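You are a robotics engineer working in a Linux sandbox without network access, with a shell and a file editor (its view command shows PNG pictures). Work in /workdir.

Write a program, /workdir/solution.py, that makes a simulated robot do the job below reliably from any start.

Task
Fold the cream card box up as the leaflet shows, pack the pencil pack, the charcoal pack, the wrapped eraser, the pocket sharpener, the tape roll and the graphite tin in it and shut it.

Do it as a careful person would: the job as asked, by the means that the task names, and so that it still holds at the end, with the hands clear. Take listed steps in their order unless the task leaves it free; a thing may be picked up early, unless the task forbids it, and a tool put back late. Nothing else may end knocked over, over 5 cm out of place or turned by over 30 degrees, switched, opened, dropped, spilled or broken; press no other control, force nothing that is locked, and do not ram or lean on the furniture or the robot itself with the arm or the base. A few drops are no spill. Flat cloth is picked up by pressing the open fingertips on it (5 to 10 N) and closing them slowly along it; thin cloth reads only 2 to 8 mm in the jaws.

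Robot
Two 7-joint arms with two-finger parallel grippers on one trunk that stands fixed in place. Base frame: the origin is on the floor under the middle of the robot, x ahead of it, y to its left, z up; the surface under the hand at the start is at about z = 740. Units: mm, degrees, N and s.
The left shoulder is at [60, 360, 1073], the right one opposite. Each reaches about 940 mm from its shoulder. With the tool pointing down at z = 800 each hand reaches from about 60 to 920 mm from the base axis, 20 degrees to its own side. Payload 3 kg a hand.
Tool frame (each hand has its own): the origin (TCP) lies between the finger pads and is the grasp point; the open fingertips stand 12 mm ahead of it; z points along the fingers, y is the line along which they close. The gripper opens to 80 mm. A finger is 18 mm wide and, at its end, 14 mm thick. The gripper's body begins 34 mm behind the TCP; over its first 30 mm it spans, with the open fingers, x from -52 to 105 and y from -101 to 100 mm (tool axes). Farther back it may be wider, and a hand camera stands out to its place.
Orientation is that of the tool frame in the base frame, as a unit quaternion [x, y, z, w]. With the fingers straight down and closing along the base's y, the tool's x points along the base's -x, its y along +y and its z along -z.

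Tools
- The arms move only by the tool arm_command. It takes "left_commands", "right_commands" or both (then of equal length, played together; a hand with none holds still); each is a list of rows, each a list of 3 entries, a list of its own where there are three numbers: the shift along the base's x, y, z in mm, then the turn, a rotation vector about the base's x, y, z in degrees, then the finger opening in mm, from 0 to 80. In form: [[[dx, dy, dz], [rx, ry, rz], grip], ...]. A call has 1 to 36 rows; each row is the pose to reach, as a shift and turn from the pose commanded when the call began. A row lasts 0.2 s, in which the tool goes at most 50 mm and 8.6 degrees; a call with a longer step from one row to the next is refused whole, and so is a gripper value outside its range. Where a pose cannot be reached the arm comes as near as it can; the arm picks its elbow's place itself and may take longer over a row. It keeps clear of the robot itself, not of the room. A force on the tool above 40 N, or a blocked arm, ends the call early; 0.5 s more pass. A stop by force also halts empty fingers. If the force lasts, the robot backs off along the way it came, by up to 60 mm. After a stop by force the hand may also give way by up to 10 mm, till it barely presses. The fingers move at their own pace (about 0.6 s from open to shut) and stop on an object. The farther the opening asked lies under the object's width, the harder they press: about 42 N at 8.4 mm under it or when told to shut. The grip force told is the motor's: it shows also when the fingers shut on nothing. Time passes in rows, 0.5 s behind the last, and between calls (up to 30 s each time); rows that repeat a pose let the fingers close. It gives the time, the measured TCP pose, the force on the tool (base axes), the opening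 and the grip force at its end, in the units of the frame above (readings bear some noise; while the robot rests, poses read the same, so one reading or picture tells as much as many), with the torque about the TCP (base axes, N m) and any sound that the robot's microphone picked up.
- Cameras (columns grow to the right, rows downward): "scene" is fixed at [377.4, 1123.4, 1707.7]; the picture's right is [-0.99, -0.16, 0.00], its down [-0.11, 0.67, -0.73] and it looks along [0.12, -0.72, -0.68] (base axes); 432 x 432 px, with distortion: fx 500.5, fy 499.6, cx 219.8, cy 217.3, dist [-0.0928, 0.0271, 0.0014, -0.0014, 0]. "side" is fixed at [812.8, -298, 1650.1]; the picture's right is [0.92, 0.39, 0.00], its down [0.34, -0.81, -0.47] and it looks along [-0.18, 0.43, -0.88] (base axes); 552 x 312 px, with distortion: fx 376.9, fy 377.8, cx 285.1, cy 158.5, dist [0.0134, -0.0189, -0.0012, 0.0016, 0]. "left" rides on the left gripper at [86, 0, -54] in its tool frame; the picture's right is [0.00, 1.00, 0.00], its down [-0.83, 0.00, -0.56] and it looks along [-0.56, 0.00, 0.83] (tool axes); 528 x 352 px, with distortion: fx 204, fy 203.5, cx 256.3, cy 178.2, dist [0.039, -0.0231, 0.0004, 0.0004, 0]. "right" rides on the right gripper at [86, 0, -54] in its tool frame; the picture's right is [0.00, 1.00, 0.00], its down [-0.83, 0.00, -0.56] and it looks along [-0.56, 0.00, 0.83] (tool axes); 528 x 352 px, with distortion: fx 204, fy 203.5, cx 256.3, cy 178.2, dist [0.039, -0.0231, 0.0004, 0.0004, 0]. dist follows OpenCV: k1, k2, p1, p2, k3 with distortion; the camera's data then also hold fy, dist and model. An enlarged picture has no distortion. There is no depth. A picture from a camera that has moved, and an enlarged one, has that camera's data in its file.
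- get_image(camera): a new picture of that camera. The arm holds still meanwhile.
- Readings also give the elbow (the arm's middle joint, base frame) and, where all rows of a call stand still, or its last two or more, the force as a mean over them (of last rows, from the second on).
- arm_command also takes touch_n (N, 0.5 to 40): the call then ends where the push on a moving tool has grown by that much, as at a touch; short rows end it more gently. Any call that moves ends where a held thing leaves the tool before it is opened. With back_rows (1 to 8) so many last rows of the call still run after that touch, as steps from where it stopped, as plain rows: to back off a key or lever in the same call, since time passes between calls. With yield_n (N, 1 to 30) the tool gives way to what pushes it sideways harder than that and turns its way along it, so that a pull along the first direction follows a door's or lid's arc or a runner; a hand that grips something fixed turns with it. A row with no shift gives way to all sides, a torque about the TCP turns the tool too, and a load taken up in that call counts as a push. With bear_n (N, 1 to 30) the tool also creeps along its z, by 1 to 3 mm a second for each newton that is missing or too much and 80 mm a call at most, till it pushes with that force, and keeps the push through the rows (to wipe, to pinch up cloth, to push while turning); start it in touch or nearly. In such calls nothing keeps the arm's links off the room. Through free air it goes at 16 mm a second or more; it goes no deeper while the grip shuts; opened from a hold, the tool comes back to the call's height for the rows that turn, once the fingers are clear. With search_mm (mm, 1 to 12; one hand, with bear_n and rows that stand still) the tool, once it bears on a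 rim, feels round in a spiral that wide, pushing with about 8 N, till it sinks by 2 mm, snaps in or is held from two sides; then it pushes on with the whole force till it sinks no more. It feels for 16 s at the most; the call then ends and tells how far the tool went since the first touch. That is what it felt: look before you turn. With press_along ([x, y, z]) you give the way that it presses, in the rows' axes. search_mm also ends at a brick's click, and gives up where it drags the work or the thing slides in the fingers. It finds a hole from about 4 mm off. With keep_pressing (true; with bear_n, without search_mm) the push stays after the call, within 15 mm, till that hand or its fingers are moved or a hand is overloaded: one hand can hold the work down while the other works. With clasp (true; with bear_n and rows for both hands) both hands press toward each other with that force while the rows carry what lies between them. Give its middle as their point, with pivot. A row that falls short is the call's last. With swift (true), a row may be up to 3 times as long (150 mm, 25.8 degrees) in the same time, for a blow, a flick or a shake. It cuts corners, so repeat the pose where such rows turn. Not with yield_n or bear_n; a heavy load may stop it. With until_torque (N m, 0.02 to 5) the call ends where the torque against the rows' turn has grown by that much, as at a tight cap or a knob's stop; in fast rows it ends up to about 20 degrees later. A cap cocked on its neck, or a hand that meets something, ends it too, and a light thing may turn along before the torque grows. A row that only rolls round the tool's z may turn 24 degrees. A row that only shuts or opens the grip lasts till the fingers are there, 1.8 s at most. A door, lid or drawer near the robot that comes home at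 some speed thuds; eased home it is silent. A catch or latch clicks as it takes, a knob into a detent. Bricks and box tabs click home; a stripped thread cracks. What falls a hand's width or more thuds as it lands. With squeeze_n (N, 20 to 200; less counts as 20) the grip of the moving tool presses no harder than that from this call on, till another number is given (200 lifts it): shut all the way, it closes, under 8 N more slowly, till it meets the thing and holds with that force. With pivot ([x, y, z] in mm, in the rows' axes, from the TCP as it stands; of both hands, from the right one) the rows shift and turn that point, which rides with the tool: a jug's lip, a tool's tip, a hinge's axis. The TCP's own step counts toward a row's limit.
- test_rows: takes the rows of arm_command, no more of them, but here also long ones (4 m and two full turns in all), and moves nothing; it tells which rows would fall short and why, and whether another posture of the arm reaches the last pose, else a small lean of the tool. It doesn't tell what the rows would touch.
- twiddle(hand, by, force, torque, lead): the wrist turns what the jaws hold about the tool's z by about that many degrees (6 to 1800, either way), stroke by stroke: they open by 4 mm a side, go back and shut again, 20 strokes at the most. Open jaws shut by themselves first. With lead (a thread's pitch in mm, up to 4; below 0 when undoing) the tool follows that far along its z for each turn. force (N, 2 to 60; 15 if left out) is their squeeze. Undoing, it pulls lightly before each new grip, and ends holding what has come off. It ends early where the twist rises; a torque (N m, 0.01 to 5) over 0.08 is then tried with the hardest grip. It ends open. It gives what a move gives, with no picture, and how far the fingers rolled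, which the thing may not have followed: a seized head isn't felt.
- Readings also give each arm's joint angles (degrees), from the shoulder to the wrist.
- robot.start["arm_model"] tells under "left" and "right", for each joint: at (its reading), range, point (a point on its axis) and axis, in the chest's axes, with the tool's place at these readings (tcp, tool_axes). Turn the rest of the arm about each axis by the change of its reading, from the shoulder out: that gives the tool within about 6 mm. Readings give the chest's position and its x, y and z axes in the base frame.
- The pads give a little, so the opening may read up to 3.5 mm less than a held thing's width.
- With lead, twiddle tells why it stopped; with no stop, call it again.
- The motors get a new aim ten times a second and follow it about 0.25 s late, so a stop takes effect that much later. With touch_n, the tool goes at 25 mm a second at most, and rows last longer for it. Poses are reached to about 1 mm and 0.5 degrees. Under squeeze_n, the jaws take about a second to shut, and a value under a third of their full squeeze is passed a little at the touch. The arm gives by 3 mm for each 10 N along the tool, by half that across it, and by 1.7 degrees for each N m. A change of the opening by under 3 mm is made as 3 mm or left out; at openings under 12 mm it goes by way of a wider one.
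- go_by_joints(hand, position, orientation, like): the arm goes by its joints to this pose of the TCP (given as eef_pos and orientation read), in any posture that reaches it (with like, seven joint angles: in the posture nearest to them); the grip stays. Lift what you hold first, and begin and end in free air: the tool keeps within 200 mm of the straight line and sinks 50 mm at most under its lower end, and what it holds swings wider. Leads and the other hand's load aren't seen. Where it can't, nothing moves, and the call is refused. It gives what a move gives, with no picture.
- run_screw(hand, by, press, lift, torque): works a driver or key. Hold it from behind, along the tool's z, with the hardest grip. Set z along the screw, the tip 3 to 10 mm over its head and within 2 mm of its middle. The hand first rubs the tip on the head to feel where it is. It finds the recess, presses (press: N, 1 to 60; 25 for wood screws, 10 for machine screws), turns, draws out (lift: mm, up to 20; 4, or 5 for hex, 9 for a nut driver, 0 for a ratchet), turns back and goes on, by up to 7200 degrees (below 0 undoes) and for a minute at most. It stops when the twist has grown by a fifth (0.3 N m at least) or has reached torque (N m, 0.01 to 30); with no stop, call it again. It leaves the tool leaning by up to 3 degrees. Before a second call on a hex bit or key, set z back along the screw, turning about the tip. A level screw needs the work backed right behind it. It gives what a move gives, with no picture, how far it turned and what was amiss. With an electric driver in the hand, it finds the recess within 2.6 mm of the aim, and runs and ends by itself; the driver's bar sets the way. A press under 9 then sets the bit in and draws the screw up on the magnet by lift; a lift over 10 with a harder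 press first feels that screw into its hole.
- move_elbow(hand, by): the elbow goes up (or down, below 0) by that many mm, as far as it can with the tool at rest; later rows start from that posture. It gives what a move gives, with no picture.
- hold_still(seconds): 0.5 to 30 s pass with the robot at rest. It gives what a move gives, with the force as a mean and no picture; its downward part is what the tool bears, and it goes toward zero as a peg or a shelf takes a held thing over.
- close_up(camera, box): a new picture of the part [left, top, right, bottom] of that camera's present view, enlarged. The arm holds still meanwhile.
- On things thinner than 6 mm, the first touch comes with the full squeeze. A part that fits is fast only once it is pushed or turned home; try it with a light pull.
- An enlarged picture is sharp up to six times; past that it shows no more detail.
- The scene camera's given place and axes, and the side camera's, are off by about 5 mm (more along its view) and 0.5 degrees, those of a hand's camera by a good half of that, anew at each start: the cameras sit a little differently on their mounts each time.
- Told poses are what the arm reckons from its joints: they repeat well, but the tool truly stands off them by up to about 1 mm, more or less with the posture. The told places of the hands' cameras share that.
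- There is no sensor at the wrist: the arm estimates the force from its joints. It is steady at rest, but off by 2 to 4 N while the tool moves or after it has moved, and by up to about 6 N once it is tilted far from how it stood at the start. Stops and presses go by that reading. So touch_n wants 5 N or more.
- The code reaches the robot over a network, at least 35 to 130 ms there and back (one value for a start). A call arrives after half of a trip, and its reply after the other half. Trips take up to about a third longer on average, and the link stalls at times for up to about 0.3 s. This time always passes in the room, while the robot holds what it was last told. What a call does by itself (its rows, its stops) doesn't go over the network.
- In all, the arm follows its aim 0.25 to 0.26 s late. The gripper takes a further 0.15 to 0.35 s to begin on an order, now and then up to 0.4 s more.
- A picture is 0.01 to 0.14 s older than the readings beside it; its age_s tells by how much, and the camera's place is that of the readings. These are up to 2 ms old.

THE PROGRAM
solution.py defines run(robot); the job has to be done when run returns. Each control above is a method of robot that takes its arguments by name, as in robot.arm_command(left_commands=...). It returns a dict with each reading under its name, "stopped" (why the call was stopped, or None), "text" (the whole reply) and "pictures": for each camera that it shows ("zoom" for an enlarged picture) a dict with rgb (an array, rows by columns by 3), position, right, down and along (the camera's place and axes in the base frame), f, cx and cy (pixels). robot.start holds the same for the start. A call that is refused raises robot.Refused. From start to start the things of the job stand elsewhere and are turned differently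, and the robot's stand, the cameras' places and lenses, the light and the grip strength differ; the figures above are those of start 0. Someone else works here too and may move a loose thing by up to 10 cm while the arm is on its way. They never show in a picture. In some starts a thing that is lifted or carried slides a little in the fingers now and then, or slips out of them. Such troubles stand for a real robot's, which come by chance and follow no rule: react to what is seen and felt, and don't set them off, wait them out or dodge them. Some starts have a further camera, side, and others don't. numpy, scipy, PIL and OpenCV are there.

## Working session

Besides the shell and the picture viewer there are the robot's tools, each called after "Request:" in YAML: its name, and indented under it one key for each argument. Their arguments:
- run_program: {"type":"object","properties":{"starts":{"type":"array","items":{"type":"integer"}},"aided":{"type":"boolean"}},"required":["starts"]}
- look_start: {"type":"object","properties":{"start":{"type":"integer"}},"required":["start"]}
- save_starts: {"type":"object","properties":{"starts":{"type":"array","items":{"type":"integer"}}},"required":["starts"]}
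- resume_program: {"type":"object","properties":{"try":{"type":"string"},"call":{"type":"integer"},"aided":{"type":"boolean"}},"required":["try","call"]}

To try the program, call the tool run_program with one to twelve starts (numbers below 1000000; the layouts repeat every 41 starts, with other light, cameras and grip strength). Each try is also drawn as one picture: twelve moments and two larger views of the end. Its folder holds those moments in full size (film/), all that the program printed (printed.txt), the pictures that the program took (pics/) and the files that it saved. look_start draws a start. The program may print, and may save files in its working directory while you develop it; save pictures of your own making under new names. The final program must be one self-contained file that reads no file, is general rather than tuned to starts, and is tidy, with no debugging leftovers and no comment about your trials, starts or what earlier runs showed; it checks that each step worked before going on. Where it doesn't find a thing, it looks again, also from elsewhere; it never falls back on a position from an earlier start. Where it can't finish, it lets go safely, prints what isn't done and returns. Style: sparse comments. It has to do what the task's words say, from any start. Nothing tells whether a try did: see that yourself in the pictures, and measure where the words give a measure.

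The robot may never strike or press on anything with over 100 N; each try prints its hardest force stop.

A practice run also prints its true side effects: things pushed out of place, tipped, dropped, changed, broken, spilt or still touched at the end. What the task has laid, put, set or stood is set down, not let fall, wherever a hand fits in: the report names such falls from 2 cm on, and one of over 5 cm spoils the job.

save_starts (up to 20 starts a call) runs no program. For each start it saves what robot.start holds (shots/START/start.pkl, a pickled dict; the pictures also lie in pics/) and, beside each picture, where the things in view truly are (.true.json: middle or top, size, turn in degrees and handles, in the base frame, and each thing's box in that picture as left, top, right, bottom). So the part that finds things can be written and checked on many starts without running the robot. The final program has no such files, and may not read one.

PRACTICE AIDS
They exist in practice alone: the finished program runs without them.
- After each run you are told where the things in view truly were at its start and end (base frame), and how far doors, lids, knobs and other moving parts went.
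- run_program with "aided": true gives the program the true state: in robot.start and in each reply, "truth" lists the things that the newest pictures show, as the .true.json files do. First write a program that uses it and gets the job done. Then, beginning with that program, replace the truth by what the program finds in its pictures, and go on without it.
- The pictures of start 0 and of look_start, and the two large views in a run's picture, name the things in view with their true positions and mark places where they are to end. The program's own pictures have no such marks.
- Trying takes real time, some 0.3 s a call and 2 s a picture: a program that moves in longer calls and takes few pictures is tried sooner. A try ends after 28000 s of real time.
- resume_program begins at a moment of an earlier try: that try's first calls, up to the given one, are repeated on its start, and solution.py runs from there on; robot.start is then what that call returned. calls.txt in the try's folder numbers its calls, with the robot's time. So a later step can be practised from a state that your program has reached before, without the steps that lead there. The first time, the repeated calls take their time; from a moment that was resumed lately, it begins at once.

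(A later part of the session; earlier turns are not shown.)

```bash
cd /workdir; cut -c1-170 runs/038_start2/log.txt | tail -32; cut -c1-170 runs/057_start2/log.txt | tail -30
```

```text
     stage room 30 8 gap 69 0 1 [-36.  28.  30. 118. -22.  39.  -7.] [ 38.  48.   0.  74.   0.  58. -67.]
 98 press      L[ 35.1 200.2   2.9][ 1.3 -0.5 20.5] R[ 123.7 -113.5  127.8][0.4 1.1 1. ] box[0. 0. 2.]-0/0 RF=-34.7 RB=86.0 Lw=0.2 Rs=90.3
100 grip       L[ 35.1 200.2   2.9][ 1.3 -0.5 20.6] R[ 123.6 -113.6   27.4][1.  1.  0.4] box[0. 0. 2.]-0/0 RF=-29.1 Rs=90.5
102 RF152      L[ 35.  199.8   2.9][ 0.7 -1.4 21. ] R[ 79.2 -32.8  27.6][-2.2  2.  -0.1] box[-0.7 -1.2  2. ]-0/0 RF=152.3 lid=0.8 Rs=89.5 bw=-0.9 RB=86.0 fw=0.6
103 back       L[ 35.2 199.9   2.9][ 1.  -1.  20.9] R[ 55.1 -75.3  28. ][ 0.5  2.  -0.5] box[ 0.3 -1.   2. ]-0/0 RF=88.3 fw=0.6 Rs=89.7
105 rel        L[ 34.8 200.4 120.2][ 0.6 -0.7  0.2] R[ 55.1 -76.  126.7][ 0.8  0.8 -1.1] box[ 0.3 -1.   2. ]-0/0 RF=87.1 Rs=89.7 fw=0.6
     stage room 16 31 gap 22 0 0 [-11.   7.  15. 140.  -9.  33.  -4.] [  31.   29.   15.  105.  -10.   47. -114.]
113 press      L[-33.2  85.4   4.2][-1.8  5.  27.7] R[  -0.3 -150.5  149.7][ 1.2  1.4 -0.9] box[0. 0. 1.]-0/0 LB=86.2 RB=86.0 Ls=89.9 Lw=0.2 Rs=89.7
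115 table      L[-33.3  85.3   4.2][-1.6  4.8 27.6] R[  -0.4 -138.4    1.3][ 0.1 -0.5  2.4] box[0. 0. 1.]-0/0 fw=0.6 LB=86.2 LF=85.6 RF=87.1 RB=86.0
116 pre        L[-33.3  85.2   4.3][-1.4  5.1 27.4] R[  -0.1 -135.4    1. ][ -0.3 -10.2   5.2] box[0. 0. 1.]-0/0 wt=0.3 fw=0.3 LB=86.2 LF=85.6 RF=87.1 RB=86.0
118 lifted     L[-33.3  85.5   4.2][-1.5  5.1 27.7] R[ -0.3 -83.8  82.9][ 1.7 -4.   0.4] box[0. 0. 1.]-0/0 iw=8.8 LB=86.2 wt=13.0 fw=50.6 LF=86.7 RF=87.1 RB=86.0
119 rel        L[-33.1  85.3   4.2][-1.   5.  26.8] R[  -0.7 -145.   116. ][ 0.3  0.4 -2.2] box[0. 0. 1.]-0/0 LB=86.2 iw=0.8 RB=86.0 wt=3.9 Ls=89.3 fw=23.4
120 low        L[-33.1  85.3   4.2][-1.1  4.4 27.4] R[  27.6 -220.5   14.9][-0.1  0.7  0.2] box[0. 0. 1.]-0/0 LB=86.2 iw=0.8 wt=3.9 RB=86.0 Ls=89.3 fw=23.4
     q [-7, 29, 8, 136, -20, 15, 4] [284, 377, 1310] [28, 39, 11, 113, -14, 30, -117] [284, -225, 1268]
121 72         L[-33.1  85.2   4.2][-1.2  4.4 27.5] R[  27.7 -136.2   83.8][ 0.4 -3.6  1.7] box[0. 0. 1.]-0/0 LB=86.2 iw=7.8 wt=12.0 fw=66.4 RF=88.1 RB=86.0 Ls=88.7
122 84/14      L[-33.1  85.2   4.2][-1.3  4.4 27.7] R[  27.4 -116.2   85.6][-0.6 -3.2  0. ] box[0. 0. 1.]-0/0 LB=86.2 iw=6.4 wt=10.7 fw=80.6 RF=89.0 RB=86.0 Ls=88.7
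123 90/20      L[-33.1  85.2   4.2][-1.   4.5 27.3] R[  27.5 -100.7   84.3][-1.7 -1.7  2.2] box[0. 0. 1.]-0/0 LB=86.2 iw=6.7 wt=11.7 fw=90.5 RF=90.1 RB=86.0 Ls=88.7
124 90/40      L[-33.1  85.2   4.2][-1.1  4.5 27.2] R[ 27.6 -90.3  77.8][-0.4 -5.1  2.3] box[0. 0. 1.]-0/0 LB=86.2 iw=12.4 wt=23.7 fw=90.6 RF=90.1 RB=86.0 Ls=88.7
125 90/60      L[-33.1  85.2   4.2][-1.   4.4 27.3] R[ 27.4 -81.   67.8][-0.8 -3.6  3.2] box[0. 0. 1.]-0/0 wt=42.5 iw=12.3 LB=86.2 fw=90.6 RF=90.3 RB=86.0 Ls=88.7
126 90/80      L[-33.1  85.2   4.2][-1.1  4.5 27.4] R[ 28.  -68.9  57. ][ 0.9 -2.7  3.5] box[0. 0. 1.]-0/0 wt=63.9 iw=11.4 LB=86.2 fw=90.6 RF=90.3 RB=86.0 Ls=88.7
127 90/100     L[-33.1  85.2   4.2][-1.   4.4 27.3] R[ 28.5 -62.   47.5][ 0.7 -0.8  4.2] box[0. 0. 1.]-0/0 wt=79.3 iw=10.6 LB=86.2 fw=90.5 RF=90.3 Rs=89.5 LF=90.1
128 90/120     L[-33.1  85.1   4.2][-1.   4.3 27.4] R[ 28.4 -62.6  38. ][1.  0.7 5.5] box[0. 0. 1.]-0/0 wt=97.1 iw=11.0 fw=88.7 LB=86.2 RF=89.5 Rs=90.0 LF=89.5
129 90/140     L[-33.1  85.1   4.2][-1.1  4.4 27.4] R[ 28.4 -63.7  32.5][1.4 1.  8.1] box[0. 0. 1.]-0/0 wt=97.9 iw=26.9 fw=88.8 LB=86.2 RF=89.5 Rs=90.0 LF=89.5
130 90/160     L[-33.1  85.1   4.3][-0.4  4.  26.9] R[ 27.9 -67.3  29.8][-1.8 -2.2 17.8] box[0. 0. 1.]-0/0 wt=97.8 iw=47.3 fw=90.2 LB=86.2 RF=89.9 Rs=90.1 LF=89.8
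131 14         L[-33.1  85.1   4.3][-0.9  4.1 27.1] R[ 28.1 -69.7  30. ][ 2.1  3.9 13.2] box[0. 0. 1.]-0/0 wt=97.2 iw=59.5 fw=89.9 LB=86.2 RF=89.6 LF=89.6 Rs=90.2
132 shut       L[-33.1  85.1   4.3][-0.8  4.  27. ] R[ 28.1 -70.2  30.1][ 1.3  2.9 13.3] box[0. 0. 1.]-0/0 wt=96.5 iw=61.2 fw=89.6 LB=86.2 RF=89.6 LF=89.6 Rs=90.2
15.6
133 open       L[-33.   85.1   4.2][-1.   3.7 27.4] R[ 27.9 -70.2  31.8][0.6 2.3 1.4] box[0. 0. 1.]-0/0 wt=85.9 iw=45.4 fw=86.1 LB=86.2 RF=89.4 LF=89.4 Rs=90.2
134 up         L[-34.   85.8 149.5][ 0.5 -0.3  0.9] R[ 28.2 -73.  149.1][ 1.   1.1 -0.5] box[ 0.3 -1.   2. ]1/0 iw=33.4 wt=55.6 LB=86.2 RF=87.5 fw=51.7 LF=87.5 Rs=90.2
138 end        L[  0.1 120.5 199.6][ 0.6 -2.7  1.1] R[  -0.3 -120.2  199.1][2.1 0.4 0. ] box[ 0.3 -1.   2. ]1/0 iw=33.4 wt=55.6 fw=51.7 LF=87.5 RF=87.5 RB=86.0 LB=86.2
319 rel        L[ -1.  105.1 118.5][ 2.7 -0.6  0.5] R[  0.1 -83.2  38.1][ 0.1 -1.3 -1.6] box[0. 0. 1.]-0/0 lid=34.4 wt=79.4 fw=89.5 iw=99.6 flap=55.7 Lw=99.5 Rw=103.4 bw=
     lid state 57.6 34.4
     stage room 21 99 gap 118 1 None [-23.  21.  15. 125.  41.  62. -52.] [ 41.  39.   2. 116. 134.  42.  19.]
     q [-24, 21, 16, 125, 40, 62, -52] [241, 416, 1339] [41, 39, 2, 116, 134, 42, 19] [258, -186, 1266]
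322 staged     L[  0.2 123.7 126.1][ 2.2 -0.4  0.6] R[  0.1 -83.2  38.1][ 0.5 -0.9 -1.2] box[0. 0. 1.]-0/0 wt=79.4 fw=89.5 iw=99.6 lid=33.6 flap=55.7 Rw=103.4 Lw=99.5 bw=
323 c50        L[ 0.6 53.3 65.8][1.8 1.1 1.1] R[  0.2 -83.5  38.1][ 0.4 -1.8 -1.1] box[0. 0. 1.]-0/0 wt=79.4 fw=89.5 iw=99.6 lid=49.7 bw=90.5 RB=90.0 LB=90.0 flap=55.7
324 c67        L[ 0.7 47.1 59.3][0.8 2.8 2. ] R[  0.  -83.9  38.1][ 0.6 -2.4 -1. ] box[ 0.3 -1.   1. ]-0/0 wt=79.4 fw=89.5 iw=99.6 lid=65.8 bw=90.5 flap=55.7 RB=90.0 LB=9
326 away       L[ 0.6 46.6 59.2][ 1.  -0.   2.6] R[  0.2 -96.6  85.2][-0.1 -2.8 -1.1] box[-0.7 -1.2  1. ]-0/0 flap=55.7 lid=65.7 bw=90.5 wt=79.4 fw=89.5 iw=99.6 RB=90.0 L
327 t-83       L[ 0.6 46.7 59.3][0.8 0.6 3. ] R[  0.2 -89.6  84.9][-0.  -2.9 -1.4] box[-0.7 -1.2  1. ]-0/0 flap=58.2 lid=65.6 bw=90.4 wt=79.4 fw=89.5 iw=99.6 RB=89.9 LB=8
328 t-74       L[ 0.7 46.7 59.3][1.  1.4 2.8] R[  0.1 -80.9  81. ][ 0.7 -2.7 -1.6] box[-0.7 -1.2  1. ]-0/0 flap=71.6 wt=79.4 lid=65.8 bw=90.3 fw=89.5 iw=99.6 RB=89.8 LB=8
329 t-65       L[ 0.7 47.6 59.7][0.7 3.2 3.6] R[  0.  -73.3  77.7][ 0.9 -4.8 -0.7] box[ 0.3 -1.   1. ]-0/0 flap=88.1 wt=79.4 lid=66.4 bw=89.3 iw=99.6 fw=89.5 RB=89.5 LB=8
330 t-56       L[ 0.8 48.3 59.6][1.5 4.4 2.7] R[  0.  -64.8  76.9][-1.  -6.8  0.1] box[ 0.3 -1.   1. ]-0/0 flap=104.2 wt=79.4 lid=68.9 bw=87.3 iw=99.6 fw=89.5 RB=89.4 LB=
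332 d73        L[ 0.6 46.8 56.2][-0.6  5.8  2.9] R[  0.2 -66.1  67.4][-0.5 -6.3 -0.7] box[-0.7 -1.2  1. ]-0/0 flap=107.8 wt=79.4 lid=75.6 bw=86.8 iw=99.6 fw=89.5 RB=89.4 
333 d79        L[ 0.5 46.2 53.7][0.4 7.6 5.1] R[ -0.  -66.5  57.4][-0.6 -8.  -1.4] box[-0.7 -1.2  1. ]-0/0 wt=79.4 flap=113.1 iw=99.6 fw=89.5 lid=81.3 bw=86.2 RB=89.3 LB=
334 off        L[ 0.5 43.9 52.9][0.2 1.7 2.7] R[  0.  -96.4  62.8][ 1.4  0.2 -0.1] box[-1.2 -3.4  1. ]-0/0 wt=79.4 flap=92.7 lid=81.2 bw=87.0 fw=89.5 iw=99.6 RB=89.4 LB=8
336 c95        L[ 1.2 42.1 45.4][-2.2  1.3  9.3] R[ -0.2 -96.4  62.8][ 1.3  0.  -0.1] box[ 0.1 -4.1  1. ]-0/0 wt=79.4 lid=95.1 bw=87.6 fw=89.5 iw=99.6 flap=84.6 RB=89.4 L
337 left up    L[  0.2 133.2 145.5][ 1.4 -1.2 -0.2] R[ -0.1 -96.4  62.7][ 1.4 -0.2 -0.5] box[ 0.1 -4.1  1. ]-0/0 wt=79.4 fw=89.5 iw=99.6 flap=84.6 lid=95.1 bw=87.5 Rw=103
339 press      L[  0.1 133.2 145.4][ 1.7 -1.4  0.1] R[  0.3 -55.9  51.6][-0.8 -1.1 -0.3] box[ 0.1 -4.1  1. ]-0/0 wt=79.4 iw=99.6 flap=84.6 fw=89.5 lid=95.1 Rw=103.0 Lw=99
341 free       L[  0.3 133.3 145.4][ 1.6 -1.6 -0.5] R[ -0.2 -55.9 149.1][ 2.  -2.4 -1.6] box[ 0.1 -4.1  1. ]-0/0 wt=79.4 lid=95.1 iw=99.6 fw=89.5 flap=84.6 bw=87.5 RB=89.
344 later      L[  0.3 133.3 145.4][ 1.6 -1.6 -0.5] R[ -0.2 -55.9 149.1][ 2.  -2.4 -1.6] box[ 0.1 -4.1  1. ]-0/0 wt=79.4 lid=95.1 iw=99.6 fw=89.5 flap=84.6 bw=87.5 RB=89.
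```

```bash
cd /workdir; for r in 039 040; do echo "--- $r"; awk '/^def run/{f=1} f' runs/${r}_start2/solution.py | head -16 | cut -c1-200; cut -c1-150 runs/${r}_start2/log.txt | tail -24; done; head -12 runs/047_start2/log.txt | cut -c1-150; grep -h "stops so far" runs/040_start2/replies.txt | tail -1 | python3 -c "import sys,json; print(json.loads(sys.stdin.read())['text'][-600:])"
```

```text
--- 039
def run(robot):
    b=Bot(robot); X=28
    for a,q in front_path(X):
        if a['wt']+a['iw']>85:
            b.move(right=q,v=5,hold=1); b.st(f"{a['wt']+a['iw']:.0f} {q[2]}")
    b.move(right=((X,-70.5,10.5),None,16),v=3,hold=3); b.st('16'); log(b.last['right_grip_width'],b.last['right_grasp_force'])
    b.move(right=((X,-73,10),None,0),hold=5); b.st('shut'); log(b.last['right_grip_width'],b.last['right_grasp_force'])
    b.move(right=(None,None,40),hold=3); b.st('open')
    b.move(right=((X,-73,150),),left=((-34,85,150),),v=25); b.st('up')
    b.move(left=((0,120,200),tool(180),80),right=((0,-120,200),tool(0),80)); b.pic('left'); b.pic('right'); b.pic('scene'); b.st('end')
127 90 42      L[-33.4  85.2   4. ][-1.1  4.3 27.3] R[ 27.7 -58.   51. ][ 2.2 -1.9  1.9] box[0. 0. 1.]-0/0 iw=10.0 wt=78.4 LB=86.2 fw=90.5 RF=90.3 Rs=
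128 100 42     L[-33.4  85.2   4. ][-1.1  4.4 27.3] R[ 27.9 -56.7  44.3][ 0.8 -1.2  4.3] box[0. 0. 1.]-0/0 iw=10.0 wt=87.3 LB=86.2 fw=90.5 RF=90.3 Rs=
129 110 42     L[-33.4  85.1   4. ][-1.   4.4 27.3] R[ 28.1 -56.6  38.1][ 0.6 -3.   4.6] box[0. 0. 1.]-0/0 iw=10.4 wt=95.7 fw=90.5 LB=86.2 RF=90.0 Rs=
130 120 42     L[-33.4  85.1   4. ][-1.   4.4 27.3] R[ 27.9 -57.4  32.3][1.1 0.2 6. ] box[0. 0. 1.]-0/0 iw=15.9 wt=98.3 fw=90.6 LB=86.2 RF=90.1 Rs=90.
131 130 40     L[-33.4  85.1   4. ][-1.   4.3 27.3] R[ 27.8 -59.7  27.2][2.1 2.5 4. ] box[0. 0. 1.]-0/0 iw=26.4 wt=98.4 fw=90.5 LB=86.2 RF=90.0 Rs=90.
132 140 35     L[-33.4  85.1   4. ][-1.1  4.3 27.3] R[ 27.1 -61.4  22.2][1.8 3.9 3.2] box[0. 0. 1.]-0/0 iw=36.6 wt=98.4 fw=90.5 LB=86.2 RF=90.0 Rs=90.
133 150 29     L[-33.3  85.1   4. ][-0.8  3.8 27.3] R[ 26.7 -63.6  17.7][-0.2  3.7  3.6] box[0. 0. 1.]-0/0 iw=47.3 fw=90.5 wt=98.2 LB=86.2 RF=90.0 Rs=
134 160 23     L[-33.2  84.9   4. ][-0.7  3.5 27.2] R[ 26.8 -66.6  15.3][0.2 4.7 3.9] box[0. 0. 1.]-0/0 iw=58.1 fw=90.4 wt=97.9 LB=86.2 RF=89.9 LF=89.
135 16         L[-33.2  84.9   4. ][-0.5  3.5 27.1] R[ 27.  -68.3  15.1][-2.   2.2  7. ] box[0. 0. 1.]-0/0 iw=72.6 fw=89.7 wt=88.4 LB=86.2 RF=89.6 LF=
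20.1 24.6
136 shut       L[-33.2  84.9   4. ][-0.3  3.3 27. ] R[ 27.1 -69.4  15.3][-1.   3.8  8. ] box[ 0.3 -1.   1. ]-0/0 iw=80.0 fw=89.3 wt=83.9 LB=86.2 RF=89
18.0 35.4
137 open       L[-33.2  84.8   4. ][-0.7  3.3 27.4] R[ 27.  -70.3  15.6][0.9 2.  0.5] box[ 0.3 -1.   1. ]-0/0 fw=87.2 iw=71.6 wt=78.4 LB=86.2 RF=89.5 
138 up         L[-33.9  85.6 149.2][ 0.6 -1.6  0.2] R[ 28.  -73.8 149.2][ 0.   0.7 -0.8] box[ 0.5 -1.9  2. ]-0/0 iw=43.9 wt=56.6 LB=86.1 RF=87.5 fw=52
142 end        L[ -0.  120.4 200. ][ 0.6 -1.   1.2] R[  -0.1 -120.6  199.4][-0.4 -0.  -0.5] box[ 0.5 -1.9  2. ]-0/0 iw=43.9 wt=56.6 fw=52.2 LF=87.5 RF
--- 040
def run(robot):
    b=Bot(robot); X=28
    def S(t): b.st(t); log('      ',b.last['right_grip_width'],b.last['right_grasp_force'])
    for z in (14,17,20,23,17,12):
        b.move(right=((X,-71,z),None,0),v=3,hold=3); S(f'z{z}')
    b.move(right=((X,-78,14),None,0),v=3,hold=3); S('y')
    b.move(right=((X,-70,14),None,24),v=3,hold=3); S('24')
    b.move(right=((X,-68,5),None,24),v=3,hold=3); S('low')
    b.move(right=((X,-72,7),None,0),hold=5); S('shut')
    b.move(right=((X,-73,12),None,0),hold=5); S('shut up')
    b.move(right=(None,None,40),hold=3); b.st('open')
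    b.move(right=((X,-73,150),),left=((-34,85,150),),v=25); b.st('up')
    b.move(left=((0,120,200),tool(180),80),right=((0,-120,200),tool(0),80)); b.pic('left'); b.pic('right'); b.pic('scene'); b.st('end')
137 z14        L[-33.2  84.8   4. ][-0.5  3.3 27.3] R[ 26.9 -70.   15.6][0.3 1.7 2.5] box[ 0.3 -1.   1. ]-0/0 iw=87.3 fw=90.0 wt=78.6 LB=86.2 RF=89.6 
       16.7 30.0
   >> stopped in row 4 (left hand): the force on the tool passed its limit at 45 N (the readings are from after the stop); the commanded pose is now t
138 halt       L[-32.7  85.    4.5][-1.   3.3 28.3] R[ 28.  -72.2  16.4][-1.1  0.6 -1.3] box[1.7 1.5 2. ]-0/0 iw=109.9 fw=90.0 wt=70.2 LB=86.2 RF=89.6
     q [-8, 29, 9, 136, -20, 15, 3] [283, 379, 1310] [36, 57, 13, 78, -15, 47, -112] [298, -164, 1180]
141 sq20       L[-34.1 200.5  99.6][ 0.4 -1.9  0.8] R[ 27.7 -72.7  16.3][ 0.9  0.1 -1.4] box[1.7 1.5 2. ]-0/0 iw=109.6 fw=90.0 wt=70.4 RF=89.6 Rs=90.1
       9.2 21.8
142 3          L[-34.2 200.4  99.7][ 0.4 -1.9  0.8] R[ 27.9 -72.3  16.3][-0.2 -1.5  3.8] box[1.7 1.5 2. ]-0/0 iw=109.6 fw=90.0 wt=70.5 RF=89.6 Rs=90.1
       9.2 21.9
143 6          L[-34.3 200.4  99.7][ 0.4 -1.9  0.8] R[ 28.3 -71.5  16.2][ 0.2 -1.5  8.2] box[2.6 1.7 2. ]-0/0 iw=109.5 fw=90.0 wt=70.6 RF=89.6 Rs=90.1
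       9.2 21.9
144 9          L[-34.4 200.2  99.9][ 0.4 -1.9  0.8] R[ 28.4 -71.3  16.2][-2.  -5.7 14.2] box[2.4 2.7 2. ]-0/0 iw=109.2 fw=90.0 wt=70.9 RF=89.6 Rs=90.1
       9.2 22.1
145 12         L[-34.4 200.2  99.9][ 0.3 -1.9  0.9] R[ 28.8 -70.8  15.8][-1.4 -5.3 17.9] box[2.4 2.7 2. ]-0/0 iw=104.7 fw=89.9 wt=75.6 RF=89.6 Rs=90.1
       9.5 22.7
   >> heard: click, click
146 15         L[-34.5 200.2 100. ][ 0.4 -1.9  0.8] R[ 28.8 -70.8  15.3][-2.7 -7.5 22.4] box[2.4 2.7 2. ]-0/0 iw=100.1 fw=90.4 wt=80.4 RF=89.8 Rs=90.1
right_mean force: [-0.95, 0.84, -1.32]
right_torque: [-0.22, -0.02, -0.24]
right_grip_width: 9.2
right_grasp_force: 26.6
right_joint angles: [36.1, 56.6, 12.7, 78.1, -14.6, 46.6, -111.8]
right_elbow: [297.9, -164.0, 1180.0]
right joints allow a turn about the tool's z of: [150.0, -110.0]
chest position: [-0.1, -0.3, 1073.0]
chest axes: [[1.0, 0.0, 0.0001], [0.0, 1.0, 0.0003], [-0.0001, -0.0003, 1.0]]
stops so far: 1, the hardest at 45 N
stopped in row 4 (left hand): the force on the tool passed its limit at 45 N (the readings are from after the stop); the commanded pose is now the measured one
```

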